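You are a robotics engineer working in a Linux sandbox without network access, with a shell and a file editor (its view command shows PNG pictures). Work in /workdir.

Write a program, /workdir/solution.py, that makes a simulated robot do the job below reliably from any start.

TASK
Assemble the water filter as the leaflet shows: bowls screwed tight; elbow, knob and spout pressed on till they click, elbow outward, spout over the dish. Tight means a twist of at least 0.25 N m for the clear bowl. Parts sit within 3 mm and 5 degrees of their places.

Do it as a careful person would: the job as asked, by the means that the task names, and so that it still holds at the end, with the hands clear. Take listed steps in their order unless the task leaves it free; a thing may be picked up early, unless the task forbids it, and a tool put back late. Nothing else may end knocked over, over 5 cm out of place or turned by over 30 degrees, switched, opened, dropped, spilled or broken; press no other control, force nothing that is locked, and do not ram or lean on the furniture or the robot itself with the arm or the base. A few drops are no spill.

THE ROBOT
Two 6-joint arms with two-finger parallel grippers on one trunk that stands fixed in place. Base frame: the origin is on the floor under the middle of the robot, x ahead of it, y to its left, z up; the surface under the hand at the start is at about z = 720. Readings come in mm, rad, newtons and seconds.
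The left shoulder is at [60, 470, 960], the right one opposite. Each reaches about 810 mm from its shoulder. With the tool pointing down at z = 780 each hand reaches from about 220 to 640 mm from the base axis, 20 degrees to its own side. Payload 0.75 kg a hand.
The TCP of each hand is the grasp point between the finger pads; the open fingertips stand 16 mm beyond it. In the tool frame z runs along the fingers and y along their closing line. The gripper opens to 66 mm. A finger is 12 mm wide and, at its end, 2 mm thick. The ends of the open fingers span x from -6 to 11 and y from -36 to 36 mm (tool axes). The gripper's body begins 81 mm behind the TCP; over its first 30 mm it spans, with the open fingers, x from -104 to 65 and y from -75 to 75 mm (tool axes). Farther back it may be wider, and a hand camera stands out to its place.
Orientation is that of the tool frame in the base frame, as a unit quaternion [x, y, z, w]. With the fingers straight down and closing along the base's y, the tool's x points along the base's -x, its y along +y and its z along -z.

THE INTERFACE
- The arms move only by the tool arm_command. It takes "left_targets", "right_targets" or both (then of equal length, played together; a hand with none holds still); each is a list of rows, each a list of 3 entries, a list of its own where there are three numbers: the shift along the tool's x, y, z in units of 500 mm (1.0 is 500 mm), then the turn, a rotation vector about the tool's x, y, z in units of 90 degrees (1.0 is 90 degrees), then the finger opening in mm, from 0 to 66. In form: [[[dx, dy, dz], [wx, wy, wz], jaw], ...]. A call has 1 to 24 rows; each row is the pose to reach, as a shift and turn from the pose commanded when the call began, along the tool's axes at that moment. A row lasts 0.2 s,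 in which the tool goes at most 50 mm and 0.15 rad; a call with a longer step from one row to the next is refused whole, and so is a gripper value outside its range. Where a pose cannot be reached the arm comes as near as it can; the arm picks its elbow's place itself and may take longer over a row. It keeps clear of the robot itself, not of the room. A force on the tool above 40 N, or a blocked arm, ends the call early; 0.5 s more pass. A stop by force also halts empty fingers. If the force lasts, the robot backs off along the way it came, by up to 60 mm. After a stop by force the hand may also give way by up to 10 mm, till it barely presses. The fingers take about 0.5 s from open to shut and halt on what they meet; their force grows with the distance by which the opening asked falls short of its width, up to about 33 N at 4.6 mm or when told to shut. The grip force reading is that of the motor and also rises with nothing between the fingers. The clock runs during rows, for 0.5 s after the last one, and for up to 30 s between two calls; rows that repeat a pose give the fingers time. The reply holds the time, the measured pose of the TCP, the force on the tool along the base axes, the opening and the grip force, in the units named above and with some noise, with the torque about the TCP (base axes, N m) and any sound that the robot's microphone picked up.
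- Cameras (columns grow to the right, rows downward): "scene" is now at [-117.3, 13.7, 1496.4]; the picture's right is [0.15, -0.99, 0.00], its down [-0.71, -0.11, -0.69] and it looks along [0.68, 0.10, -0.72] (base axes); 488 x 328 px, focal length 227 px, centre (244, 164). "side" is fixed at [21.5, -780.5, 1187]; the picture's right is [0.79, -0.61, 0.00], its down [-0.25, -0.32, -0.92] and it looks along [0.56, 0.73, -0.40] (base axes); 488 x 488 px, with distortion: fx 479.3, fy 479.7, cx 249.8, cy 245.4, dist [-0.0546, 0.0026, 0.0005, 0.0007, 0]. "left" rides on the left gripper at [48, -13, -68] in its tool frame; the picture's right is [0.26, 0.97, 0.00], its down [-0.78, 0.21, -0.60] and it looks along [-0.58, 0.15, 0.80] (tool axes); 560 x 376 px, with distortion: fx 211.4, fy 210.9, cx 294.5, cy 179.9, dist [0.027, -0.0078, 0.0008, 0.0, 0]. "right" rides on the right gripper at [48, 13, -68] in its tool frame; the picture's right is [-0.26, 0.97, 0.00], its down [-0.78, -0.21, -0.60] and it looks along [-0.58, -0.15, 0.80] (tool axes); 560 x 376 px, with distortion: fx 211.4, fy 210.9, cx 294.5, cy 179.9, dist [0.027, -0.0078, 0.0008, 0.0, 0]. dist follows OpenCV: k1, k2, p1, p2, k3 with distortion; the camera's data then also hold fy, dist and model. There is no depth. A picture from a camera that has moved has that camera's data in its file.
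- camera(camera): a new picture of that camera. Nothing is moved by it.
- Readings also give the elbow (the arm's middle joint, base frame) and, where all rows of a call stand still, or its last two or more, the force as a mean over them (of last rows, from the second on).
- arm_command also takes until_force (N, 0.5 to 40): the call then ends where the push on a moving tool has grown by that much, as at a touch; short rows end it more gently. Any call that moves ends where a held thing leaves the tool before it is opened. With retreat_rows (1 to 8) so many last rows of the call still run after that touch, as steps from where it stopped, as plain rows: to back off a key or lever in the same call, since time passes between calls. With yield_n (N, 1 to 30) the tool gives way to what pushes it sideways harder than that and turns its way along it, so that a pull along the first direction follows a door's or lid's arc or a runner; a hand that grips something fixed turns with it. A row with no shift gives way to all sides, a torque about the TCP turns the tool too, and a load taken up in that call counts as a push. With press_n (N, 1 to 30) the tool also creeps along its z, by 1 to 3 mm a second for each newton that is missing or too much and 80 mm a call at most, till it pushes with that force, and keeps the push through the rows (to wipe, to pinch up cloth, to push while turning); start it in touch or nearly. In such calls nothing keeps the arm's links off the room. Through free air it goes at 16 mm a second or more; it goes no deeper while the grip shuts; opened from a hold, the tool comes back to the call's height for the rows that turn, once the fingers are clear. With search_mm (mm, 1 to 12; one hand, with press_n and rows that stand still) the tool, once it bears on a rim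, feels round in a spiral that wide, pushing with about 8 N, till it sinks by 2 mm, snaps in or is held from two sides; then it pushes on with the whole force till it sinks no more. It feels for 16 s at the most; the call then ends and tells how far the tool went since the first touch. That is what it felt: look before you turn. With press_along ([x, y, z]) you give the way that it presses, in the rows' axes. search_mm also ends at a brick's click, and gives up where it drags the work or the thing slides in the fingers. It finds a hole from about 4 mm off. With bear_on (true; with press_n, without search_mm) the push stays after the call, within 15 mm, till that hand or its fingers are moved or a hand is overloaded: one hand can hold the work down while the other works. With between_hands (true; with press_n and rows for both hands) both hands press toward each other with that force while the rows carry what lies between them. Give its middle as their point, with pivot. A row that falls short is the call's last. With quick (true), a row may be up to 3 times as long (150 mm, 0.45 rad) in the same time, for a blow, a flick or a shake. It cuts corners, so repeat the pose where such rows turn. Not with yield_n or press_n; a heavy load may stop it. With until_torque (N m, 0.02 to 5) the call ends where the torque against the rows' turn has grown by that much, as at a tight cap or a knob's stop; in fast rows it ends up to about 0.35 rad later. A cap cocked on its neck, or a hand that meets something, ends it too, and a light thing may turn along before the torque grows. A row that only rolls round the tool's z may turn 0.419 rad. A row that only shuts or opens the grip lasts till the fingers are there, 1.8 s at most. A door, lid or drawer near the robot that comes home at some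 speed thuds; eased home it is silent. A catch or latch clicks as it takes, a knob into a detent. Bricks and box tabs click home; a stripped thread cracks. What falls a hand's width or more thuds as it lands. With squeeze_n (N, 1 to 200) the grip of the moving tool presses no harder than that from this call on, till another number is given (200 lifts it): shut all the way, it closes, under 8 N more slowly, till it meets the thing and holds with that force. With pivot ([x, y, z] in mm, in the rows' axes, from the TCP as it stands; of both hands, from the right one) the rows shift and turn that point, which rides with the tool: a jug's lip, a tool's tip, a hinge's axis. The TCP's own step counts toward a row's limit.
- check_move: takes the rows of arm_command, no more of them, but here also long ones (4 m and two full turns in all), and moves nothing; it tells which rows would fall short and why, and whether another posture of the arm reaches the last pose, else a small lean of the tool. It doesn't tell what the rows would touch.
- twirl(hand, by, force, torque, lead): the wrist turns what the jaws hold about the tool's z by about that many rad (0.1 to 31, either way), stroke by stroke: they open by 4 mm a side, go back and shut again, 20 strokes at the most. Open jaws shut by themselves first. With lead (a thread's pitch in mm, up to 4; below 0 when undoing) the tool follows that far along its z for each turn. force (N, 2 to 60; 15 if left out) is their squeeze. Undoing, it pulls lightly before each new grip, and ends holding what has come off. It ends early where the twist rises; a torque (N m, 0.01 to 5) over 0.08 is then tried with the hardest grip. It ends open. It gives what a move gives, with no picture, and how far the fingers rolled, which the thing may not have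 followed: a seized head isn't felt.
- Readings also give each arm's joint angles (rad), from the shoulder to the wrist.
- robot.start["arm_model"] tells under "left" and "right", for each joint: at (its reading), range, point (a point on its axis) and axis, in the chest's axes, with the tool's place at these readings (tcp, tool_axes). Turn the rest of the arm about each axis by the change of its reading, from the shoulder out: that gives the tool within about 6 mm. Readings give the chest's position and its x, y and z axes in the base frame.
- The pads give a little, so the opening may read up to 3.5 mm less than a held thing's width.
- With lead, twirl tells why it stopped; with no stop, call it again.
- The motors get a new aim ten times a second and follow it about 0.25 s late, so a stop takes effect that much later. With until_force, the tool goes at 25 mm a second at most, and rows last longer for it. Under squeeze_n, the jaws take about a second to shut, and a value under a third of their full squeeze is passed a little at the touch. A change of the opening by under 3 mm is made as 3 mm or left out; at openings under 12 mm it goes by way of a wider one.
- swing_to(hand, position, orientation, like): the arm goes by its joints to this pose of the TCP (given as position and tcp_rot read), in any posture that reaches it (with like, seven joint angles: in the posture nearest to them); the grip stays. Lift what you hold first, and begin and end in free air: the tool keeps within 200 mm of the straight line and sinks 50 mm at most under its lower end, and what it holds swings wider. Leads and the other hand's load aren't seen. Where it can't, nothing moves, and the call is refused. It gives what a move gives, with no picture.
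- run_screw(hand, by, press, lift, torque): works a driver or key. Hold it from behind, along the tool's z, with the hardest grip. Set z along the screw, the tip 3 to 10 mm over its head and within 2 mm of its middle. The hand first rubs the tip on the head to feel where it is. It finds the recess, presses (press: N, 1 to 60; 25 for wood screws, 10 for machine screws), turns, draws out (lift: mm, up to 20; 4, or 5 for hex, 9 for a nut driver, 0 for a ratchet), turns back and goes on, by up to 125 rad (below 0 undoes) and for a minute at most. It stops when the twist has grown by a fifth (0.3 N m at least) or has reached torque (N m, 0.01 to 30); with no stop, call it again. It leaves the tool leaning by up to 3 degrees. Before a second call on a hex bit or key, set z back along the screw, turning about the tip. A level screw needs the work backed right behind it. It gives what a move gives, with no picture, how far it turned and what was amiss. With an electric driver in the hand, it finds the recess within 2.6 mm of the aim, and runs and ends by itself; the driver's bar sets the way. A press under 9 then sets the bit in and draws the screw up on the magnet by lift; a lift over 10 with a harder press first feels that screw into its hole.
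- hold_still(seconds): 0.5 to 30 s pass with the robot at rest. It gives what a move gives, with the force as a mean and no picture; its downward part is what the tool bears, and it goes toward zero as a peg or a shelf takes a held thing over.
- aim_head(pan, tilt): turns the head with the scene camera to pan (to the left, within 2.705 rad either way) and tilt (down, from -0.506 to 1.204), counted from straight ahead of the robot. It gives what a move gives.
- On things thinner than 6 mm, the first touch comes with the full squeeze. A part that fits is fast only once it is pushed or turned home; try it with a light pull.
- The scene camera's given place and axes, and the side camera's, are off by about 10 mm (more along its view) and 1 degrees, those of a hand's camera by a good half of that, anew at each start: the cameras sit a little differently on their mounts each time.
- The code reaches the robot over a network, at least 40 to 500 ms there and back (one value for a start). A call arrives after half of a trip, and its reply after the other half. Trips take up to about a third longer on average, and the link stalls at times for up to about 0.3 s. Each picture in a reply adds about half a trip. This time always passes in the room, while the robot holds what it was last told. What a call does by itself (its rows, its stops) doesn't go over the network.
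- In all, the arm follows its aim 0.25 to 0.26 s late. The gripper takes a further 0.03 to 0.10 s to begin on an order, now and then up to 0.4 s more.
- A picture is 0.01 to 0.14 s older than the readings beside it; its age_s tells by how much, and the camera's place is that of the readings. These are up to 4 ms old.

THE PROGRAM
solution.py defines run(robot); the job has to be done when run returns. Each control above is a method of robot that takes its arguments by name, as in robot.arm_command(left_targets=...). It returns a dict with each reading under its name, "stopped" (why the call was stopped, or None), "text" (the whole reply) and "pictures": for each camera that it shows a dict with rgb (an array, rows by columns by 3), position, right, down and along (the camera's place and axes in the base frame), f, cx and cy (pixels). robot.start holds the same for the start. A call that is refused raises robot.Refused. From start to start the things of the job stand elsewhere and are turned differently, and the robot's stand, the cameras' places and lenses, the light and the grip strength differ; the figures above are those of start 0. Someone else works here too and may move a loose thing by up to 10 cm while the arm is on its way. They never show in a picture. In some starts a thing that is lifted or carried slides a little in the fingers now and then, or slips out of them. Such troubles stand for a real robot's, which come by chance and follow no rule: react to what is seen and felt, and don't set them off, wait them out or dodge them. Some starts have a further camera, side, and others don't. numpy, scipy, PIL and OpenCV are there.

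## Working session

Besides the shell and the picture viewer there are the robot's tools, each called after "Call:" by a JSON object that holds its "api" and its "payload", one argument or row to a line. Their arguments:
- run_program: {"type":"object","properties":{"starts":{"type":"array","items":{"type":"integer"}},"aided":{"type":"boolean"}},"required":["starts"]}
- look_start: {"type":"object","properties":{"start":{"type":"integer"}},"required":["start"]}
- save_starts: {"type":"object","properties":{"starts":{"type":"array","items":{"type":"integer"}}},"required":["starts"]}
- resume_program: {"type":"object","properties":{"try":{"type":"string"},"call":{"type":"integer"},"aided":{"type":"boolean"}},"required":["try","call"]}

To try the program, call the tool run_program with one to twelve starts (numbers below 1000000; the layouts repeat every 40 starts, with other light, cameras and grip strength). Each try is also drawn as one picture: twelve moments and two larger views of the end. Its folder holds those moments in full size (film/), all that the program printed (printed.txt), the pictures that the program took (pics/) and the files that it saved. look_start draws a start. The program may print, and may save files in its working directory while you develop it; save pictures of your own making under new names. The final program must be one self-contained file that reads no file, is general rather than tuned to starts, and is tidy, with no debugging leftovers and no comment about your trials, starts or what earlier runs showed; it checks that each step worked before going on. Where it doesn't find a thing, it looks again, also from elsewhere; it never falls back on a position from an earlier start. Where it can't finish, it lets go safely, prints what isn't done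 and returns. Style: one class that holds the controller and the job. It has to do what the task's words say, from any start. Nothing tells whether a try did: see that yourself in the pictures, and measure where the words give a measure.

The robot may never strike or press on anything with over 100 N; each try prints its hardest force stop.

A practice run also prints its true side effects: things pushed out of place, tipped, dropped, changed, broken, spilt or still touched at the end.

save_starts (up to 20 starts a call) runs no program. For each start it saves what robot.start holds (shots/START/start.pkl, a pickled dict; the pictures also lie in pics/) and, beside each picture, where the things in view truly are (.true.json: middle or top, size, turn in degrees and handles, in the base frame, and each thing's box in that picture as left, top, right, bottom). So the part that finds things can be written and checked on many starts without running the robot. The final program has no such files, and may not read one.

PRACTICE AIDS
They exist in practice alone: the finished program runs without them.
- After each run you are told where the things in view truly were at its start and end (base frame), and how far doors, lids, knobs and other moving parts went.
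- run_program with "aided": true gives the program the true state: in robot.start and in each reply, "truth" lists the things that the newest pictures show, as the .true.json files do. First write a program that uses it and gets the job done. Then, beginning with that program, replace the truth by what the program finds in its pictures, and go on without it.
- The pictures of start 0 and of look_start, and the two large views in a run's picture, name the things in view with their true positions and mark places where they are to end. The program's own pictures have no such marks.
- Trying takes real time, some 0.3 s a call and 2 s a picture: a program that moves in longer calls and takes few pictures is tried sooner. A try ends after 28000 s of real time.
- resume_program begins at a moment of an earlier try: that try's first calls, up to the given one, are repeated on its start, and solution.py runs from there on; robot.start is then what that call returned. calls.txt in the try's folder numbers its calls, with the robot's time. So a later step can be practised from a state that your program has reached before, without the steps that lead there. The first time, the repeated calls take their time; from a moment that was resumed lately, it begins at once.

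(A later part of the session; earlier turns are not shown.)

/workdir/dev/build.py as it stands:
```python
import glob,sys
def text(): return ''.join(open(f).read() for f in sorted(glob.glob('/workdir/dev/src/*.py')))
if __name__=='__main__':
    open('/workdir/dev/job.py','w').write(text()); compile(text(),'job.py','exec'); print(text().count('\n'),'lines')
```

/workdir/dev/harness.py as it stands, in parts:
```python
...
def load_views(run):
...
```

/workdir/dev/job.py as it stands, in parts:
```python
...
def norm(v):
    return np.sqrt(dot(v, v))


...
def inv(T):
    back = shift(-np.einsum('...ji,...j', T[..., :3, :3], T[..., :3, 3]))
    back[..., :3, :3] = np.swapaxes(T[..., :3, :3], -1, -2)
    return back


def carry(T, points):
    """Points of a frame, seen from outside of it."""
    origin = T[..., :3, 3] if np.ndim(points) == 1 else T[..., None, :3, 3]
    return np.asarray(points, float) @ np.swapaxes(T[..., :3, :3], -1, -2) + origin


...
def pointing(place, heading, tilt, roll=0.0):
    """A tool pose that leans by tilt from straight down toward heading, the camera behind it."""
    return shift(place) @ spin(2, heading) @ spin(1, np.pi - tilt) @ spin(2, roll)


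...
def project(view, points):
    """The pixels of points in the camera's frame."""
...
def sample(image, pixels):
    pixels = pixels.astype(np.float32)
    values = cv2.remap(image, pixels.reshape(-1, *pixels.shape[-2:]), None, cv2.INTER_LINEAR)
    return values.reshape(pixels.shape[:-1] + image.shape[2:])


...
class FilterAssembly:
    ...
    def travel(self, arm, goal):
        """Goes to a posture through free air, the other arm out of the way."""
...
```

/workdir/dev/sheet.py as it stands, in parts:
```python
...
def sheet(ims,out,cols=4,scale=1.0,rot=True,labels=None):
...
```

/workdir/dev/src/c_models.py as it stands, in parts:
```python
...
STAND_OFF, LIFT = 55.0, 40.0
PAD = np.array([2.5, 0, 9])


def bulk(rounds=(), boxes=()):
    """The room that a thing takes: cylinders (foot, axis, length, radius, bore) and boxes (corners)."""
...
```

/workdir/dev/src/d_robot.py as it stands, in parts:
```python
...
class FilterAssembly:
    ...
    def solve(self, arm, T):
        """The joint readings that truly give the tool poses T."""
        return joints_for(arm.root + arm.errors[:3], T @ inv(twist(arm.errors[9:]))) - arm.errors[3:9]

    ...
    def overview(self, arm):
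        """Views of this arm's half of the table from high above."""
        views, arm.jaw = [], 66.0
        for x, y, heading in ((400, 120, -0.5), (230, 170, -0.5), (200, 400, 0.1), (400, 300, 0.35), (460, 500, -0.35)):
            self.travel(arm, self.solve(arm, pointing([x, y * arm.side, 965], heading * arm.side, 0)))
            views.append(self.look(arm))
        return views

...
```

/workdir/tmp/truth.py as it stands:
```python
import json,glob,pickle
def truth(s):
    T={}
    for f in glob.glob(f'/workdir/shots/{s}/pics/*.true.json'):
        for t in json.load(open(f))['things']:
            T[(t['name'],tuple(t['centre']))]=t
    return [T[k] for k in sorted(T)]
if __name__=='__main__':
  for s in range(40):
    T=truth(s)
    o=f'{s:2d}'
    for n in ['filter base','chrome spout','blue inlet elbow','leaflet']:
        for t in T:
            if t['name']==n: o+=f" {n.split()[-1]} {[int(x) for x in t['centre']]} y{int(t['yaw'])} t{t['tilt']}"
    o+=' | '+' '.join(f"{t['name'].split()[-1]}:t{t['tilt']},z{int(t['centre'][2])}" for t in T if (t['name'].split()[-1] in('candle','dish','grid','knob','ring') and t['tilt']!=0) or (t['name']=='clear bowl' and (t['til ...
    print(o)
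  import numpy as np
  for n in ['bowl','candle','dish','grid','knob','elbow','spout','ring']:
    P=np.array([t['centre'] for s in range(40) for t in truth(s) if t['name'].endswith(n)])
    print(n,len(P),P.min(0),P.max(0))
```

View /workdir/tmp/s.png

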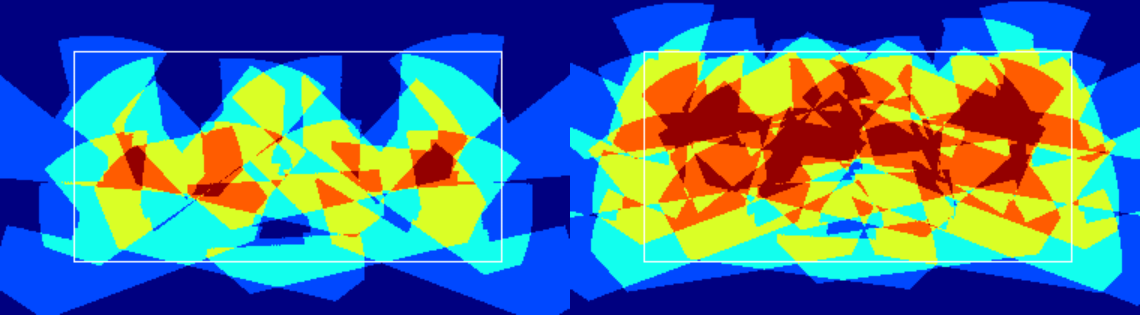

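```bash
cd /workdir; python3 tmp/truth.py | cut -c1-210 | sed 's/base //; s/leaflet/L/; s/elbow/E/; s/spout/S/' | head -40
python3 - <<'E'
import re
s=open('/workdir/dev/src/d_robot.py').read()
s=s.replace("""        for x, y, heading in ((400, 120, -0.5), (230, 170, -0.5), (200, 400, 0.1), (400, 300, 0.35), (460, 500, -0.35)):
            self.travel(arm, self.solve(arm, pointing([x, y * arm.side, 965], heading * arm.side, 0)))
""","""        for x, y, z, heading, tilt in LOOKOUTS:
            self.travel(arm, self.solve(arm, pointing([x, y * arm.side, z], heading * arm.side, tilt)))
""")
open('/workdir/dev/src/d_robot.py','w').write(s)
s=open('/workdir/dev/src/c_models.py').read()
s=s.replace("PAD = np.array([2.5, 0, 9])\n","""PAD = np.array([2.5, 0, 9])
LOOKOUTS = ((400, 120, 965, -0.5, 0), (490, 130, 1020, -0.4, 0.2), (540, 310, 1020, 0, 0.25), (550, 470, 965, -0.1, 0.1),
            (420, 500, 965, -0.1, 0), (400, 330, 965, 0.1, 0), (230, 170, 965, -0.4, 0), (250, 330, 965, -0.1, -0.1), (250, 470, 965, 0.1, 0))
""")
open('/workdir/dev/src/c_models.py','w').write(s)
E
python3 dev/build.py
```

```text
 0 [525, 2, 746] y-90 t0 S [689, -293, 730] y-14 t89 E [455, -432, 729] y-60 t92 | 
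 1 [425, 52, 746] y-90 t0 S [591, -356, 734] y3 t97 E [615, -167, 729] y-180 t92 | 
 2 [425, -98, 746] y-90 t0 S [585, -469, 730] y-33 t88 E [588, -284, 729] y14 t92 L [689, -16, 853] y-89 t0 | 
 3 [425, -48, 746] y-90 t0 S [515, -412, 738] y163 t93 E [332, -290, 729] y2 t92 L [657, 16, 853] y-87 t0 | 
 4 [475, -148, 746] y-90 t0 S [468, -568, 730] y116 t93 E [666, -536, 729] y118 t92 | 
 5 [475, -98, 746] y-90 t0 S [412, -494, 730] y-78 t93 E [576, -111, 729] y129 t92 | 
 6 [425, -48, 746] y-90 t0 S [425, -384, 730] y-7 t93 E [544, -44, 729] y159 t92 | 
 7 [425, 2, 746] y-90 t0 S [533, -355, 730] y36 t90 E [525, -74, 729] y-155 t92 L [716, 15, 853] y-84 t0 | bowl:t0,z769
 8 [525, -48, 746] y-90 t0 S [654, -413, 735] y166 t94 E [518, -360, 729] y-72 t92 | 
 9 [475, -48, 746] y-90 t0 S [573, -169, 734] y-50 t79 E [498, -458, 729] y155 t92 | 
10 [425, -48, 746] y-90 t0 S [520, -414, 806] y-90 t0 E [596, -374, 729] y81 t92 L [716, -63, 853] y-89 t0 | 
11 [475, -98, 746] y-90 t0 S [572, -485, 733] y-171 t89 E [630, -159, 729] y-172 t92 | 
12 [425, -48, 746] y-90 t0 S [502, -356, 730] y-140 t90 E [402, -372, 729] y-49 t92 L [715, -89, 853] y-94 t0 | 
13 [425, 2, 746] y-90 t0 S [653, -401, 730] y-31 t93 E [480, -327, 729] y-135 t92 L [693, 10, 853] y-89 t0 | 
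14 [425, 2, 746] y-90 t0 S [338, -371, 730] y85 t93 E [274, -314, 729] y177 t92 L [701, -35, 853] y-90 t0 | 
15 [425, -48, 746] y-90 t0 S [525, -435, 735] y-25 t97 E [408, -312, 729] y173 t92 L [594, -61, 853] y-92 t0 | 
16 [425, 52, 746] y-90 t0 S [587, -295, 733] y-112 t89 E [269, -311, 729] y53 t92 L [710, 77, 853] y-85 t0 | 
17 [425, 2, 746] y-90 t0 S [665, -415, 730] y0 t93 E [568, -23, 729] y-6 t92 L [722, 67, 853] y-90 t0 | 
18 [475, -148, 746] y-90 t0 S [367, -334, 735] y-97 t97 E [608, -482, 733] y73 t111 | 
19 [375, 52, 746] y-90 t0 S [468, -376, 730] y-114 t90 E [241, -284, 729] y155 t92 L [585, 176, 853] y-77 t0 | bowl:t0,z769
20 [475, -98, 746] y-90 t0 S [635, -494, 730] y-43 t89 E [569, -186, 729] y-16 t92 L [757, -67, 853] y-98 t0 | 
21 [475, 52, 746] y-90 t0 S [334, -260, 726] y65 t90 E [581, -118, 729] y129 t92 | 
22 [375, 52, 746] y-90 t0 S [266, -299, 730] y173 t93 E [378, -388, 729] y-116 t92 | 
23 [425, -98, 746] y-90 t0 S [688, -372, 730] y12 t93 E [307, -302, 729] y49 t92 | 
24 [475, 2, 746] y-90 t0 S [565, -386, 734] y-75 t96 E [346, -142, 729] y-64 t92 L [715, -41, 853] y-89 t0 | 
25 [375, -98, 746] y-90 t0 S [427, -459, 735] y-126 t97 E [509, -257, 729] y-133 t92 L [646, -95, 853] y-89 t0 | 
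26 [475, -98, 746] y-90 t0 S [545, -294, 730] y100 t93 E [440, -439, 729] y28 t92 | 
27 [375, 2, 746] y-90 t0 S [428, -424, 733] y164 t89 E [343, -275, 729] y93 t92 L [666, -22, 853] y-79 t0 | 
28 [425, -148, 746] y-90 t0 S [650, -478, 730] y168 t93 E [428, -580, 729] y58 t92 L [722, -103, 853] y-84 t0 | 
29 [475, -48, 746] y-90 t0 S [643, -435, 733] y-115 t89 E [577, -227, 729] y68 t92 | bowl:t0,z769
30 [475, 2, 746] y-90 t0 S [517, -409, 735] y-67 t97 E [602, -426, 729] y-17 t92 | 
31 [425, 2, 746] y-90 t0 S [465, -376, 734] y31 t94 E [557, -234, 733] y-40 t77 L [705, -62, 853] y-84 t0 | 
32 [475, 52, 746] y-90 t0 S [539, -211, 730] y-76 t93 E [401, -385, 729] y134 t92 | 
33 [475, -98, 746] y-90 t0 S [448, -429, 730] y179 t93 E [580, -275, 729] y-135 t92 L [725, -161, 853] y-92 t0 | 
34 [475, -98, 746] y-90 t0 S [552, -522, 733] y168 t89 E [682, -389, 729] y98 t92 L [746, -115, 853] y-87 t0 | bowl:t0,z769
35 [425, -48, 746] y-90 t0 S [500, -439, 732] y27 t94 E [523, -195, 729] y147 t92 | 
36 [475, -48, 746] y-90 t0 S [505, -435, 730] y178 t89 E [600, -72, 729] y-37 t92 | 
37 [425, 52, 746] y-90 t0 S [542, -336, 730] y-91 t90 E [295, -228, 729] y51 t92 L [712, -13, 853] y-90 t0 | 
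38 [375, -148, 746] y-90 t0 S [485, -555, 731] y41 t93 E [284, -353, 729] y80 t92 L [670, -170, 853] y-98 t0 | bowl:t0,z769
39 [425, -98, 746] y-90 t0 S [483, -459, 734] y-121 t96 E [525, -256, 729] y156 t92 L [720, -113, 853] y-83 t0 | 
1058 lines
```

Call:
{"api": "run_program", "payload": {
  "starts": [49,50,58,61,71,40,43,59,55,44,78,69],
  "aided": true
}}

```text
start 49: the program ran to its end; ended at 110 s after 93 calls; force stops 0; side effects: none; picture: runs/024_start49/film.png
truly, at the start (base frame, mm): red seal ring middle [364.0, 70.0, 734.0], turned -88.0 degrees; sediment candle middle [362.0, 175.0, 767.0], turned 88.0 degrees; red seal ring middle [364.0, -10.0, 734.0], turned -90.0 degrees; carbon candle middle [594.0, 148.0, 767.0], turned -5.0 degrees; red seal ring middle [364.0, -105.0, 734.0], turned -96.0 degrees; ceramic candle middle [501.0, 420.0, 767.0], turned -30.0 degrees; drip dish middle [439.0, -333.0, 732.0], turned 85.0 degrees; drip grid middle [344.0, -255.0, 727.0], turned 101.0 degrees; clear bowl middle [469.0, 316.0, 748.0], turned -48.0 degrees; clear bowl middle [579.0, 11.0, 748.0], turned 106.0 degrees; clear bowl middle [333.0, 364.0, 748.0], turned -103.0 degrees; blue inlet elbow middle [498.0, -458.0, 729.0], turned 155.0 degrees; green knob middle [347.0, -183.0, 730.0], turned -73.0 degrees; chrome spout middle [573.0, -169.0, 734.0], turned -50.0 degrees; filter base middle [475.0, -48.0, 746.0], turned -90.0 degrees
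truly, at the end (base frame, mm): red seal ring middle [364.0, 70.0, 734.0], turned -88.0 degrees; sediment candle middle [362.0, 175.0, 767.0], turned 88.0 degrees; red seal ring middle [364.0, -10.0, 734.0], turned -90.0 degrees; carbon candle middle [594.0, 148.0, 767.0], turned -5.0 degrees; red seal ring middle [364.0, -105.0, 734.0], turned -96.0 degrees; ceramic candle middle [501.0, 420.0, 767.0], turned -30.0 degrees; drip dish middle [439.0, -333.0, 732.0], turned 85.0 degrees; drip grid middle [344.0, -255.0, 727.0], turned 101.0 degrees; clear bowl middle [469.0, 316.0, 748.0], turned -48.0 degrees; clear bowl middle [579.0, 11.0, 748.0], turned 106.0 degrees; clear bowl middle [333.0, 364.0, 748.0], turned -103.0 degrees; blue inlet elbow middle [498.0, -458.0, 729.0], turned 155.0 degrees; green knob middle [347.0, -183.0, 730.0], turned -73.0 degrees; chrome spout middle [573.0, -169.0, 734.0], turned -50.0 degrees
#93 [-3.0 -4.3]
calls 93 real 78s cpu 4s sim 109.9

start 50: the program ran to its end; ended at 147 s after 93 calls; force stops 0; side effects: none; picture: runs/024_start50/film.png
truly, at the start (base frame, mm): red seal ring middle [314.0, 77.0, 734.0], turned -90.0 degrees; sediment candle middle [402.0, 434.0, 767.0], turned -51.0 degrees; red seal ring middle [314.0, -10.0, 734.0], turned -90.0 degrees; carbon candle middle [314.0, 343.0, 767.0], turned -172.0 degrees; red seal ring middle [314.0, -97.0, 734.0], turned -90.0 degrees; ceramic candle middle [395.0, 293.0, 767.0], turned 77.0 degrees; drip dish middle [367.0, -398.0, 732.0], turned 13.0 degrees; drip grid middle [315.0, -302.0, 727.0], turned -68.0 degrees; clear bowl middle [501.0, 452.0, 748.0], turned -139.0 degrees; clear bowl middle [664.0, 248.0, 748.0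], turned 90.0 degrees; clear bowl middle [538.0, -21.0, 748.0], turned 23.0 degrees; blue inlet elbow middle [596.0, -374.0, 729.0], turned 81.0 degrees; green knob middle [424.0, -472.0, 730.0], turned -109.0 degrees; chrome spout middle [520.0, -414.0, 806.0], turned -90.0 degrees; filter base middle [425.0, -48.0, 746.0], turned -90.0 degrees; leaflet middle [716.0, -62.0, 853.0], turned -89.0 degrees
truly, at the end (base frame, mm): red seal ring middle [314.0, 77.0, 734.0], turned -90.0 degrees; sediment candle middle [402.0, 434.0, 767.0], turned -51.0 degrees; red seal ring middle [314.0, -10.0, 734.0], turned -90.0 degrees; carbon candle middle [314.0, 343.0, 767.0], turned -172.0 degrees; red seal ring middle [314.0, -97.0, 734.0], turned -90.0 degrees; ceramic candle middle [395.0, 293.0, 767.0], turned 77.0 degrees; drip dish middle [367.0, -398.0, 732.0], turned 13.0 degrees; drip grid middle [315.0, -302.0, 727.0], turned -68.0 degrees; clear bowl middle [501.0, 452.0, 748.0], turned -139.0 degrees; clear bowl middle [664.0, 248.0, 748.0], turned 90.0 degrees; clear bowl middle [538.0, -21.0, 748.0], turned 23.0 degrees; blue inlet elbow middle [596.0, -374.0, 729.0], turned 81.0 degrees; green knob middle [424.0, -472.0, 730.0], turned -109.0 degrees; chrome spout middle [520.0, -414.0, 806.0], turned -90.0 degrees
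#93 [10.0 2.14]
calls 93 real 94s cpu 4s sim 146.0

start 58: the program ran to its end; ended at 133 s after 93 calls; force stops 0; side effects: none; picture: runs/024_start58/film.png
truly, at the start (base frame, mm): red seal ring middle [363.0, -33.0, 734.0], turned -87.0 degrees; sediment candle middle [344.0, 292.0, 767.0], turned 143.0 degrees; red seal ring middle [364.0, -110.0, 734.0], turned -92.0 degrees; carbon candle middle [592.0, 271.0, 767.0], turned -27.0 degrees; red seal ring middle [363.0, -205.0, 734.0], turned -87.0 degrees; ceramic candle middle [308.0, 48.0, 767.0], turned -117.0 degrees; drip dish middle [439.0, -523.0, 732.0], turned -119.0 degrees; drip grid middle [583.0, -200.0, 727.0], turned 75.0 degrees; clear bowl middle [372.0, 180.0, 748.0], turned 137.0 degrees; clear bowl middle [666.0, 138.0, 748.0], turned 77.0 degrees; clear bowl middle [528.0, 137.0, 748.0], turned 132.0 degrees; blue inlet elbow middle [608.0, -482.0, 733.0], turned 73.0 degrees; green knob middle [566.0, -25.0, 730.0], turned -22.0 degrees; chrome spout middle [367.0, -334.0, 735.0], turned -97.0 degrees; filter base middle [475.0, -148.0, 746.0], turned -90.0 degrees; leaflet middle [760.0, -218.0, 853.0], turned -82.0 degrees
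truly, at the end (base frame, mm): red seal ring middle [363.0, -33.0, 734.0], turned -87.0 degrees; sediment candle middle [344.0, 292.0, 767.0], turned 143.0 degrees; red seal ring middle [364.0, -110.0, 734.0], turned -92.0 degrees; carbon candle middle [592.0, 271.0, 767.0], turned -27.0 degrees; red seal ring middle [363.0, -205.0, 734.0], turned -87.0 degrees; ceramic candle middle [308.0, 48.0, 767.0], turned -117.0 degrees; drip dish middle [439.0, -523.0, 732.0], turned -119.0 degrees; drip grid middle [583.0, -200.0, 727.0], turned 75.0 degrees; clear bowl middle [372.0, 180.0, 748.0], turned 137.0 degrees; clear bowl middle [666.0, 138.0, 748.0], turned 77.0 degrees; clear bowl middle [528.0, 137.0, 748.0], turned 132.0 degrees; blue inlet elbow middle [608.0, -482.0, 733.0], turned 73.0 degrees; green knob middle [566.0, -25.0, 730.0], turned -22.0 degrees; chrome spout middle [367.0, -334.0, 735.0], turned -97.0 degrees
#93 [1.36 0.46]
calls 93 real 87s cpu 4s sim 132.7

start 61: the program ran to its end; ended at 149 s after 93 calls; force stops 0; side effects: none; picture: runs/024_start61/film.png
truly, at the start (base frame, mm): red seal ring middle [367.0, 167.0, 734.0], turned -93.0 degrees; sediment candle middle [369.0, 369.0, 767.0], turned -67.0 degrees; red seal ring middle [364.0, 90.0, 734.0], turned -90.0 degrees; carbon candle middle [387.0, 465.0, 767.0], turned 50.0 degrees; red seal ring middle [364.0, 3.0, 734.0], turned -90.0 degrees; ceramic candle middle [580.0, 123.0, 767.0], turned 138.0 degrees; drip dish middle [677.0, -222.0, 732.0], turned -171.0 degrees; drip grid middle [446.0, -242.0, 727.0], turned -136.0 degrees; clear bowl middle [651.0, 415.0, 748.0], turned -158.0 degrees; clear bowl middle [347.0, 253.0, 748.0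], turned -167.0 degrees; clear bowl middle [473.0, 342.0, 748.0], turned 134.0 degrees; blue inlet elbow middle [581.0, -118.0, 729.0], turned 129.0 degrees; green knob middle [579.0, -45.0, 730.0], turned 64.0 degrees; chrome spout middle [334.0, -261.0, 726.0], turned 65.0 degrees; filter base middle [475.0, 52.0, 746.0], turned -90.0 degrees; leaflet middle [741.0, 121.0, 853.0], turned -85.0 degrees
truly, at the end (base frame, mm): red seal ring middle [367.0, 167.0, 734.0], turned -93.0 degrees; sediment candle middle [369.0, 369.0, 767.0], turned -67.0 degrees; red seal ring middle [364.0, 90.0, 734.0], turned -90.0 degrees; carbon candle middle [387.0, 465.0, 767.0], turned 50.0 degrees; red seal ring middle [364.0, 3.0, 734.0], turned -90.0 degrees; ceramic candle middle [580.0, 123.0, 767.0], turned 138.0 degrees; drip dish middle [677.0, -222.0, 732.0], turned -171.0 degrees; drip grid middle [446.0, -242.0, 727.0], turned -136.0 degrees; clear bowl middle [651.0, 415.0, 748.0], turned -158.0 degrees; clear bowl middle [347.0, 253.0, 748.0], turned -167.0 degrees; clear bowl middle [473.0, 342.0, 748.0], turned 134.0 degrees; blue inlet elbow middle [581.0, -118.0, 729.0], turned 129.0 degrees; green knob middle [579.0, -45.0, 730.0], turned 64.0 degrees; chrome spout middle [334.0, -261.0, 726.0], turned 65.0 degrees
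#93 [-1.39 -0.45]
calls 93 real 94s cpu 4s sim 148.1

start 71: the program ran to its end; ended at 126 s after 93 calls; force stops 0; side effects: none; picture: runs/024_start71/film.png
truly, at the start (base frame, mm): red seal ring middle [314.0, 127.0, 734.0], turned -90.0 degrees; sediment candle middle [364.0, 288.0, 767.0], turned 97.0 degrees; red seal ring middle [314.0, 40.0, 734.0], turned -90.0 degrees; carbon candle middle [294.0, 370.0, 767.0], turned 137.0 degrees; red seal ring middle [314.0, -47.0, 734.0], turned -90.0 degrees; ceramic candle middle [322.0, 201.0, 767.0], turned 154.0 degrees; drip dish middle [658.0, -354.0, 732.0], turned 74.0 degrees; drip grid middle [321.0, -298.0, 727.0], turned -94.0 degrees; clear bowl middle [627.0, 291.0, 748.0], turned 137.0 degrees; clear bowl middle [380.0, 411.0, 748.0], turned -106.0 degrees; clear bowl middle [559.0, 409.0, 748.0], turned -14.0 degrees; blue inlet elbow middle [557.0, -234.0, 733.0], turned -40.0 degrees; green knob middle [301.0, -139.0, 730.0], turned 24.0 degrees; chrome spout middle [465.0, -376.0, 734.0], turned 31.0 degrees; filter base middle [425.0, 2.0, 746.0], turned -90.0 degrees; leaflet middle [705.0, -62.0, 853.0], turned -84.0 degrees
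truly, at the end (base frame, mm): red seal ring middle [314.0, 127.0, 734.0], turned -90.0 degrees; sediment candle middle [364.0, 288.0, 767.0], turned 97.0 degrees; red seal ring middle [314.0, 40.0, 734.0], turned -90.0 degrees; carbon candle middle [294.0, 370.0, 767.0], turned 137.0 degrees; red seal ring middle [314.0, -47.0, 734.0], turned -90.0 degrees; ceramic candle middle [322.0, 201.0, 767.0], turned 154.0 degrees; drip dish middle [658.0, -354.0, 732.0], turned 74.0 degrees; drip grid middle [321.0, -298.0, 727.0], turned -94.0 degrees; clear bowl middle [627.0, 291.0, 748.0], turned 137.0 degrees; clear bowl middle [380.0, 411.0, 748.0], turned -106.0 degrees; clear bowl middle [559.0, 409.0, 748.0], turned -14.0 degrees; blue inlet elbow middle [557.0, -234.0, 733.0], turned -40.0 degrees; green knob middle [301.0, -139.0, 730.0], turned 24.0 degrees; chrome spout middle [465.0, -376.0, 734.0], turned 31.0 degrees
#93 [-1.07 1.73]
calls 93 real 84s cpu 4s sim 126.0

start 40: the program ran to its end; ended at 125 s after 93 calls; force stops 0; side effects: none; picture: runs/024_start40/film.png
truly, at the start (base frame, mm): red seal ring middle [413.0, 131.0, 734.0], turned -87.0 degrees; sediment candle middle [644.0, 362.0, 767.0], turned -2.0 degrees; red seal ring middle [415.0, 55.0, 734.0], turned -94.0 degrees; carbon candle middle [491.0, 352.0, 767.0], turned 129.0 degrees; red seal ring middle [414.0, -56.0, 734.0], turned -86.0 degrees; ceramic candle middle [382.0, 397.0, 767.0], turned -106.0 degrees; drip dish middle [544.0, -294.0, 732.0], turned -94.0 degrees; drip grid middle [418.0, -246.0, 727.0], turned -118.0 degrees; clear bowl middle [391.0, 258.0, 748.0], turned -57.0 degrees; clear bowl middle [658.0, 455.0, 748.0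], turned 155.0 degrees; clear bowl middle [637.0, 153.0, 748.0], turned 56.0 degrees; blue inlet elbow middle [455.0, -432.0, 729.0], turned -60.0 degrees; green knob middle [557.0, -381.0, 730.0], turned 80.0 degrees; chrome spout middle [689.0, -293.0, 730.0], turned -14.0 degrees; filter base middle [525.0, 2.0, 746.0], turned -90.0 degrees; leaflet middle [819.0, 45.0, 853.0], turned -90.0 degrees
truly, at the end (base frame, mm): red seal ring middle [413.0, 131.0, 734.0], turned -87.0 degrees; sediment candle middle [644.0, 362.0, 767.0], turned -2.0 degrees; red seal ring middle [415.0, 55.0, 734.0], turned -94.0 degrees; carbon candle middle [491.0, 352.0, 767.0], turned 129.0 degrees; red seal ring middle [414.0, -56.0, 734.0], turned -86.0 degrees; ceramic candle middle [382.0, 397.0, 767.0], turned -106.0 degrees; drip dish middle [544.0, -294.0, 732.0], turned -94.0 degrees; drip grid middle [418.0, -246.0, 727.0], turned -118.0 degrees; clear bowl middle [391.0, 258.0, 748.0], turned -57.0 degrees; clear bowl middle [658.0, 455.0, 748.0], turned 155.0 degrees; clear bowl middle [637.0, 153.0, 748.0], turned 56.0 degrees; blue inlet elbow middle [455.0, -432.0, 729.0], turned -60.0 degrees; green knob middle [557.0, -381.0, 730.0], turned 80.0 degrees; chrome spout middle [689.0, -293.0, 730.0], turned -14.0 degrees
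#93 [-4.0 -0.40]
calls 93 real 85s cpu 4s sim 124.8

start 43: the program ran to its end; ended at 131 s after 93 calls; force stops 0; side effects: none; picture: runs/024_start43/film.png
truly, at the start (base frame, mm): red seal ring middle [311.0, 67.0, 734.0], turned -86.0 degrees; sediment candle middle [510.0, 224.0, 767.0], turned 76.0 degrees; red seal ring middle [314.0, -22.0, 734.0], turned -86.0 degrees; carbon candle middle [658.0, 298.0, 767.0], turned -70.0 degrees; red seal ring middle [314.0, -97.0, 734.0], turned -90.0 degrees; ceramic candle middle [436.0, 317.0, 767.0], turned 164.0 degrees; drip dish middle [448.0, -345.0, 732.0], turned 10.0 degrees; drip grid middle [268.0, -188.0, 727.0], turned 20.0 degrees; clear bowl middle [337.0, 311.0, 748.0], turned -155.0 degrees; clear bowl middle [320.0, 190.0, 748.0], turned 145.0 degrees; clear bowl middle [332.0, 416.0, 748.0], turned -162.0 degrees; blue inlet elbow middle [332.0, -290.0, 729.0], turned 2.0 degrees; green knob middle [512.0, -23.0, 730.0], turned 93.0 degrees; chrome spout middle [515.0, -412.0, 738.0], turned 163.0 degrees; filter base middle [425.0, -48.0, 746.0], turned -90.0 degrees; leaflet middle [657.0, 16.0, 853.0], turned -87.0 degrees
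truly, at the end (base frame, mm): red seal ring middle [311.0, 67.0, 734.0], turned -86.0 degrees; sediment candle middle [510.0, 224.0, 767.0], turned 76.0 degrees; red seal ring middle [314.0, -22.0, 734.0], turned -86.0 degrees; carbon candle middle [658.0, 298.0, 767.0], turned -70.0 degrees; red seal ring middle [314.0, -97.0, 734.0], turned -90.0 degrees; ceramic candle middle [436.0, 317.0, 767.0], turned 164.0 degrees; drip dish middle [448.0, -345.0, 732.0], turned 10.0 degrees; drip grid middle [268.0, -188.0, 727.0], turned 20.0 degrees; clear bowl middle [337.0, 311.0, 748.0], turned -155.0 degrees; clear bowl middle [320.0, 190.0, 748.0], turned 145.0 degrees; clear bowl middle [332.0, 416.0, 748.0], turned -162.0 degrees; blue inlet elbow middle [332.0, -290.0, 729.0], turned 2.0 degrees; green knob middle [512.0, -23.0, 730.0], turned 93.0 degrees; chrome spout middle [515.0, -412.0, 738.0], turned 163.0 degrees
#93 [-1.35 -4.2]
calls 93 real 87s cpu 4s sim 130.4

start 59: the program ran to its end; ended at 116 s after 94 calls; force stops 0; side effects: none; picture: runs/024_start59/film.png
truly, at the start (base frame, mm): red seal ring middle [267.0, 170.0, 734.0], turned -90.0 degrees; sediment candle middle [551.0, 462.0, 767.0], turned -118.0 degrees; red seal ring middle [264.0, 86.0, 734.0], turned -93.0 degrees; carbon candle middle [400.0, 476.0, 767.0], turned 145.0 degrees; red seal ring middle [264.0, 3.0, 734.0], turned -90.0 degrees; ceramic candle middle [316.0, 445.0, 767.0], turned 94.0 degrees; drip dish middle [282.0, -368.0, 732.0], turned 24.0 degrees; drip grid middle [572.0, -275.0, 727.0], turned 63.0 degrees; clear bowl middle [382.0, 365.0, 769.0], turned -63.0 degrees; clear bowl middle [260.0, 271.0, 748.0], turned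 -175.0 degrees; clear bowl middle [209.0, 418.0, 748.0], turned 88.0 degrees; blue inlet elbow middle [241.0, -284.0, 729.0], turned 155.0 degrees; green knob middle [391.0, -237.0, 730.0], turned -162.0 degrees; chrome spout middle [468.0, -376.0, 730.0], turned -114.0 degrees; filter base middle [375.0, 52.0, 746.0], turned -90.0 degrees; leaflet middle [585.0, 175.0, 853.0], turned -77.0 degrees
truly, at the end (base frame, mm): red seal ring middle [267.0, 170.0, 734.0], turned -90.0 degrees; sediment candle middle [551.0, 462.0, 767.0], turned -118.0 degrees; red seal ring middle [264.0, 86.0, 734.0], turned -93.0 degrees; carbon candle middle [400.0, 476.0, 767.0], turned 145.0 degrees; red seal ring middle [264.0, 3.0, 734.0], turned -90.0 degrees; ceramic candle middle [316.0, 445.0, 767.0], turned 94.0 degrees; drip dish middle [282.0, -368.0, 732.0], turned 24.0 degrees; drip grid middle [572.0, -275.0, 727.0], turned 63.0 degrees; clear bowl middle [382.0, 365.0, 769.0], turned -63.0 degrees; clear bowl middle [260.0, 271.0, 748.0], turned -175.0 degrees; clear bowl middle [209.0, 418.0, 748.0], turned 88.0 degrees; blue inlet elbow middle [241.0, -284.0, 729.0], turned 155.0 degrees; green knob middle [391.0, -237.0, 730.0], turned -162.0 degrees; chrome spout middle [468.0, -376.0, 730.0], turned -114.0 degrees
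#94 [1.36 2.36]
calls 94 real 83s cpu 4s sim 116.2

start 55: the program ran to its end; ended at 141 s after 93 calls; force stops 0; side effects: none; picture: runs/024_start55/film.png
truly, at the start (base frame, mm): red seal ring middle [314.0, 84.0, 734.0], turned -89.0 degrees; sediment candle middle [307.0, 388.0, 767.0], turned -66.0 degrees; red seal ring middle [314.0, -10.0, 734.0], turned -90.0 degrees; carbon candle middle [312.0, 244.0, 767.0], turned -179.0 degrees; red seal ring middle [314.0, -97.0, 734.0], turned -90.0 degrees; ceramic candle middle [375.0, 254.0, 767.0], turned 1.0 degrees; drip dish middle [296.0, -184.0, 732.0], turned -114.0 degrees; drip grid middle [304.0, -284.0, 727.0], turned -90.0 degrees; clear bowl middle [520.0, 403.0, 748.0], turned -10.0 degrees; clear bowl middle [681.0, 235.0, 748.0], turned 23.0 degrees; clear bowl middle [492.0, 277.0, 748.0], turned -125.0 degrees; blue inlet elbow middle [408.0, -312.0, 729.0], turned 173.0 degrees; green knob middle [710.0, -379.0, 730.0], turned -151.0 degrees; chrome spout middle [525.0, -435.0, 735.0], turned -25.0 degrees; filter base middle [425.0, -48.0, 746.0], turned -90.0 degrees; leaflet middle [594.0, -61.0, 853.0], turned -92.0 degrees
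truly, at the end (base frame, mm): red seal ring middle [314.0, 84.0, 734.0], turned -89.0 degrees; sediment candle middle [307.0, 388.0, 767.0], turned -66.0 degrees; red seal ring middle [314.0, -10.0, 734.0], turned -90.0 degrees; carbon candle middle [312.0, 244.0, 767.0], turned -179.0 degrees; red seal ring middle [314.0, -97.0, 734.0], turned -90.0 degrees; ceramic candle middle [375.0, 254.0, 767.0], turned 1.0 degrees; drip dish middle [296.0, -184.0, 732.0], turned -114.0 degrees; drip grid middle [304.0, -284.0, 727.0], turned -90.0 degrees; clear bowl middle [520.0, 403.0, 748.0], turned -10.0 degrees; clear bowl middle [681.0, 235.0, 748.0], turned 23.0 degrees; clear bowl middle [492.0, 277.0, 748.0], turned -125.0 degrees; blue inlet elbow middle [408.0, -312.0, 729.0], turned 173.0 degrees; green knob middle [710.0, -379.0, 730.0], turned -151.0 degrees; chrome spout middle [525.0, -435.0, 735.0], turned -25.0 degrees
#93 [1.79 -1.09]
calls 93 real 88s cpu 4s sim 140.1

start 44: the program ran to its end; ended at 123 s after 93 calls; force stops 0; side effects: none; picture: runs/024_start44/film.png
truly, at the start (base frame, mm): red seal ring middle [364.0, -23.0, 734.0], turned -90.0 degrees; sediment candle middle [390.0, 205.0, 767.0], turned 173.0 degrees; red seal ring middle [362.0, -111.0, 734.0], turned -91.0 degrees; carbon candle middle [474.0, 214.0, 767.0], turned -61.0 degrees; red seal ring middle [360.0, -202.0, 734.0], turned -90.0 degrees; ceramic candle middle [591.0, -71.0, 767.0], turned -65.0 degrees; drip dish middle [578.0, -305.0, 732.0], turned -126.0 degrees; drip grid middle [421.0, -431.0, 727.0], turned -9.0 degrees; clear bowl middle [368.0, 339.0, 748.0], turned 49.0 degrees; clear bowl middle [673.0, 239.0,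 748.0], turned -84.0 degrees; clear bowl middle [588.0, 133.0, 748.0], turned -4.0 degrees; blue inlet elbow middle [667.0, -535.0, 729.0], turned 118.0 degrees; green knob middle [567.0, -212.0, 730.0], turned 37.0 degrees; chrome spout middle [468.0, -567.0, 730.0], turned 116.0 degrees; filter base middle [475.0, -148.0, 746.0], turned -90.0 degrees; leaflet middle [753.0, -205.0, 853.0], turned -89.0 degrees
truly, at the end (base frame, mm): red seal ring middle [364.0, -23.0, 734.0], turned -90.0 degrees; sediment candle middle [390.0, 205.0, 767.0], turned 173.0 degrees; red seal ring middle [362.0, -111.0, 734.0], turned -91.0 degrees; carbon candle middle [474.0, 214.0, 767.0], turned -61.0 degrees; red seal ring middle [360.0, -202.0, 734.0], turned -90.0 degrees; ceramic candle middle [591.0, -71.0, 767.0], turned -65.0 degrees; drip dish middle [578.0, -305.0, 732.0], turned -126.0 degrees; drip grid middle [421.0, -431.0, 727.0], turned -9.0 degrees; clear bowl middle [368.0, 339.0, 748.0], turned 49.0 degrees; clear bowl middle [673.0, 239.0, 748.0], turned -84.0 degrees; clear bowl middle [588.0, 133.0, 748.0], turned -4.0 degrees; blue inlet elbow middle [667.0, -535.0, 729.0], turned 118.0 degrees; green knob middle [567.0, -212.0, 730.0], turned 37.0 degrees; chrome spout middle [468.0, -567.0, 730.0], turned 116.0 degrees
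#93 [-4.4 5.9]
calls 93 real 84s cpu 4s sim 122.8

start 78: the program ran to its end; ended at 112 s after 93 calls; force stops 0; side effects: none; picture: runs/024_start78/film.png
truly, at the start (base frame, mm): red seal ring middle [264.0, -23.0, 734.0], turned -90.0 degrees; sediment candle middle [483.0, 138.0, 767.0], turned -115.0 degrees; red seal ring middle [264.0, -110.0, 734.0], turned -90.0 degrees; carbon candle middle [292.0, 176.0, 767.0], turned -80.0 degrees; red seal ring middle [264.0, -197.0, 734.0], turned -90.0 degrees; ceramic candle middle [402.0, 372.0, 767.0], turned -30.0 degrees; drip dish middle [579.0, -494.0, 732.0], turned -135.0 degrees; drip grid middle [265.0, -469.0, 727.0], turned 72.0 degrees; clear bowl middle [222.0, 80.0, 748.0], turned 50.0 degrees; clear bowl middle [320.0, 250.0, 769.0], turned -87.0 degrees; clear bowl middle [443.0, 270.0, 748.0], turned -88.0 degrees; blue inlet elbow middle [284.0, -353.0, 729.0], turned 80.0 degrees; green knob middle [458.0, -244.0, 730.0], turned -177.0 degrees; chrome spout middle [485.0, -555.0, 731.0], turned 41.0 degrees; leaflet middle [670.0, -170.0, 853.0], turned -98.0 degrees; filter base middle [375.0, -148.0, 746.0], turned -90.0 degrees
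truly, at the end (base frame, mm): red seal ring middle [264.0, -23.0, 734.0], turned -90.0 degrees; sediment candle middle [483.0, 138.0, 767.0], turned -115.0 degrees; red seal ring middle [264.0, -110.0, 734.0], turned -90.0 degrees; carbon candle middle [292.0, 176.0, 767.0], turned -80.0 degrees; red seal ring middle [264.0, -197.0, 734.0], turned -90.0 degrees; ceramic candle middle [402.0, 372.0, 767.0], turned -30.0 degrees; drip dish middle [579.0, -494.0, 732.0], turned -135.0 degrees; drip grid middle [265.0, -469.0, 727.0], turned 72.0 degrees; clear bowl middle [222.0, 80.0, 748.0], turned 50.0 degrees; clear bowl middle [320.0, 250.0, 769.0], turned -87.0 degrees; clear bowl middle [443.0, 270.0, 748.0], turned -88.0 degrees; blue inlet elbow middle [284.0, -353.0, 729.0], turned 80.0 degrees; green knob middle [458.0, -244.0, 730.0], turned -177.0 degrees; chrome spout middle [485.0, -555.0, 731.0], turned 41.0 degrees; filter base middle [375.0, -148.0, 746.0], turned -90.0 degrees
#93 [2.67 -1.56]
calls 93 real 81s cpu 4s sim 112.0

start 69: the program ran to its end; ended at 115 s after 93 calls; force stops 0; side effects: none; picture: runs/024_start69/film.png
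truly, at the start (base frame, mm): red seal ring middle [363.0, 82.0, 734.0], turned -93.0 degrees; sediment candle middle [566.0, 317.0, 767.0], turned -5.0 degrees; red seal ring middle [361.0, -7.0, 734.0], turned -88.0 degrees; carbon candle middle [336.0, 201.0, 767.0], turned 105.0 degrees; red seal ring middle [361.0, -100.0, 734.0], turned -90.0 degrees; ceramic candle middle [599.0, 31.0, 767.0], turned 113.0 degrees; drip dish middle [590.0, -88.0, 732.0], turned -159.0 degrees; drip grid middle [487.0, -390.0, 727.0], turned 163.0 degrees; clear bowl middle [688.0, 265.0, 748.0], turned -178.0 degrees; clear bowl middle [476.0, 287.0, 748.0], turned -71.0 degrees; clear bowl middle [589.0, 181.0, 769.0], turned -73.0 degrees; blue inlet elbow middle [577.0, -228.0, 729.0], turned 68.0 degrees; green knob middle [292.0, -215.0, 730.0], turned 10.0 degrees; chrome spout middle [643.0, -436.0, 733.0], turned -115.0 degrees; filter base middle [475.0, -48.0, 746.0], turned -90.0 degrees
truly, at the end (base frame, mm): red seal ring middle [363.0, 82.0, 734.0], turned -93.0 degrees; sediment candle middle [566.0, 317.0, 767.0], turned -5.0 degrees; red seal ring middle [361.0, -7.0, 734.0], turned -88.0 degrees; carbon candle middle [336.0, 201.0, 767.0], turned 105.0 degrees; red seal ring middle [361.0, -100.0, 734.0], turned -90.0 degrees; ceramic candle middle [599.0, 31.0, 767.0], turned 113.0 degrees; drip dish middle [590.0, -88.0, 732.0], turned -159.0 degrees; drip grid middle [487.0, -390.0, 727.0], turned 163.0 degrees; clear bowl middle [688.0, 265.0, 748.0], turned -178.0 degrees; clear bowl middle [476.0, 287.0, 748.0], turned -71.0 degrees; clear bowl middle [589.0, 181.0, 769.0], turned -73.0 degrees; blue inlet elbow middle [577.0, -228.0, 729.0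], turned 68.0 degrees; green knob middle [292.0, -215.0, 730.0], turned 10.0 degrees; chrome spout middle [643.0, -436.0, 733.0], turned -115.0 degrees
#93 [-5.6 6.8]
calls 93 real 81s cpu 4s sim 114.9
```

```bash
cd /workdir
cat > tmp/crops.py <<'E'
import sys; sys.path.insert(0,'/workdir/dev'); sys.path.insert(0,'/workdir/tmp')
from harness import *
from truth import truth
RUNS=[49,50,58,61,71,40,43,59,55,44,78,69]
def world(s):
    V=load_views(f'024_start{s}'); T={}
    for v in V:
        for t in v.truth: T[t['name'],tuple(t['centre'])]=t
    T=list(T.values()); b=[t for t in T if 'base' in t['name']][0]; off=np.r_[V[0].base[:2,3]-b['centre'][:2],0]
    for t in T: t['c']=t['centre']+off
    return V,T
def crop(V,c,r,n=2,px=160):
    out=[]
    for v in V:
        L=carry(inv(v.pose),c); p=project(v,L); k=r*211/max(L[2],1)
        if L[2]>100 and (p>k*.6).all() and (p<np.array([560,376])-k*.6).all():
            P=p+np.stack(np.meshgrid(np.linspace(k,-k,px),np.linspace(k,-k,px)),-1)
            out.append((norm(L)/sample(v.free.astype('f'),P).mean()**4,(np.clip(sample(v.rgb,P)/2.2,0,1)**.8*255).astype('uint8')))
    return [o[1] for o in sorted(out,key=lambda o:o[0])[:n]]
if __name__=='__main__':
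    I=[]
    for s in RUNS:
        V,T=world(s)
        for t in T:
            if sys.argv[1] in t['name']: I+=crop(V,t['c'],float(sys.argv[2]),int(sys.argv[3]),int(sys.argv[4]))
    sheet(I,'/workdir/tmp/s.png',cols=int(sys.argv[5]),scale=1,rot=False,labels=['']*len(I))
E
python3 tmp/crops.py spout 125 2 230 6
```

```text
/workdir/tmp/crops.py:18: RuntimeWarning: divide by zero encountered in scalar divide
  out.append((norm(L)/sample(v.free.astype('f'),P).mean()**4,(np.clip(sample(v.rgb,P)/2.2,0,1)**.8*255).astype('uint8')))
```

View /workdir/tmp/s.png

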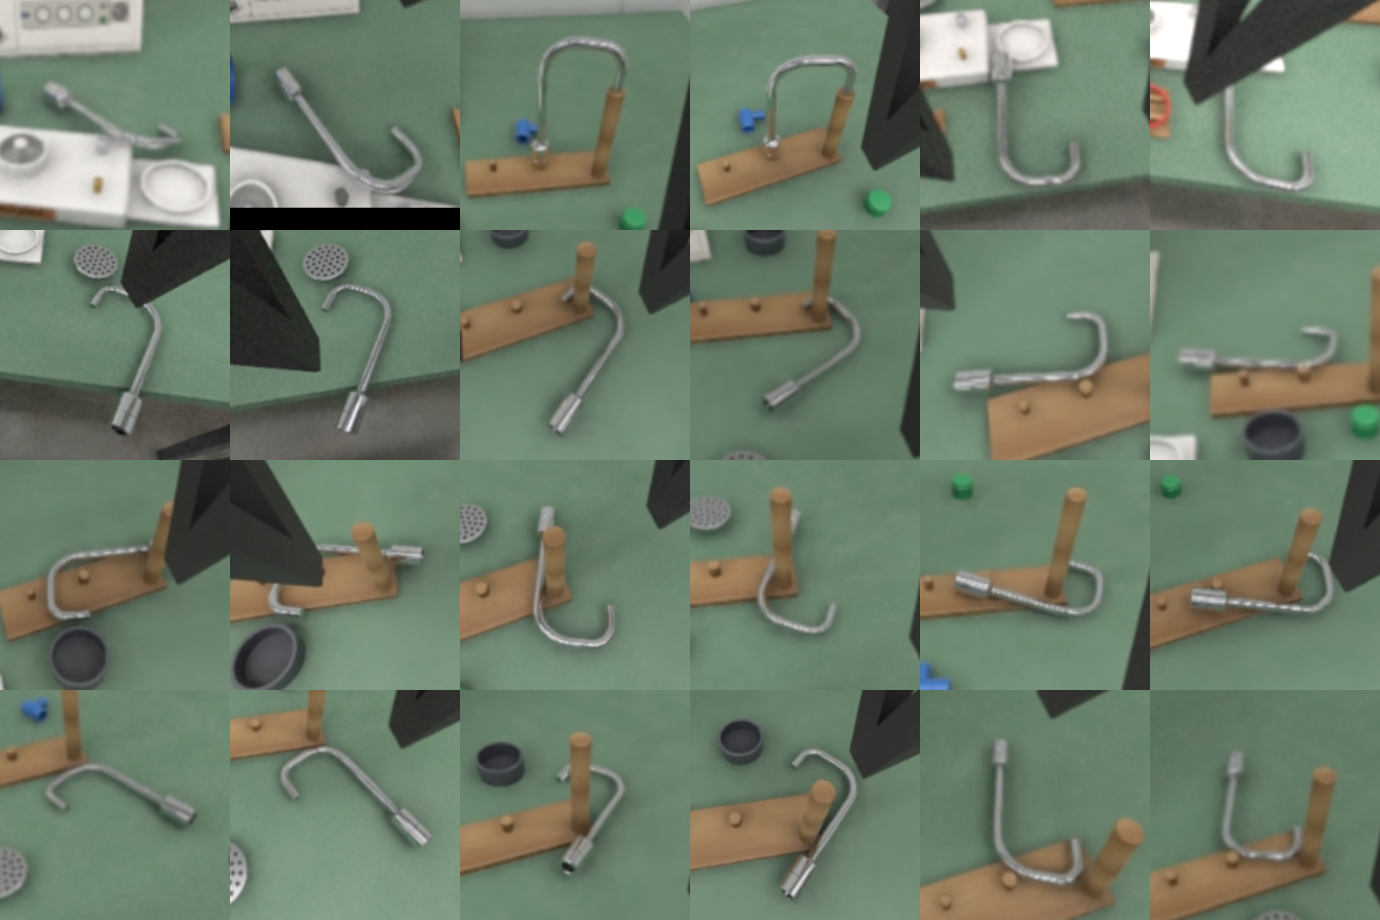

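```bash
cd /workdir; cat > tmp/c2.py <<'E'
from crops import *
I=[]
W=[world(s) for s in RUNS]
for n,r in(('elbow',32),('knob',30),('grid',45),('dish',45),('bowl',70),('sediment',70),('carbon',70),('ring',42)):
    for V,T in W:
        t=[t for t in T if n in t['name']]; t=max(t,key=lambda t:t['c'][2]); I+=crop(V,t['c'],r,1,120)
sheet(I,'/workdir/tmp/s.png',cols=12,scale=1,rot=False,labels=['']*len(I))
E
cd tmp; python3 c2.py 2>/dev/null
```

```text
(no output)
```

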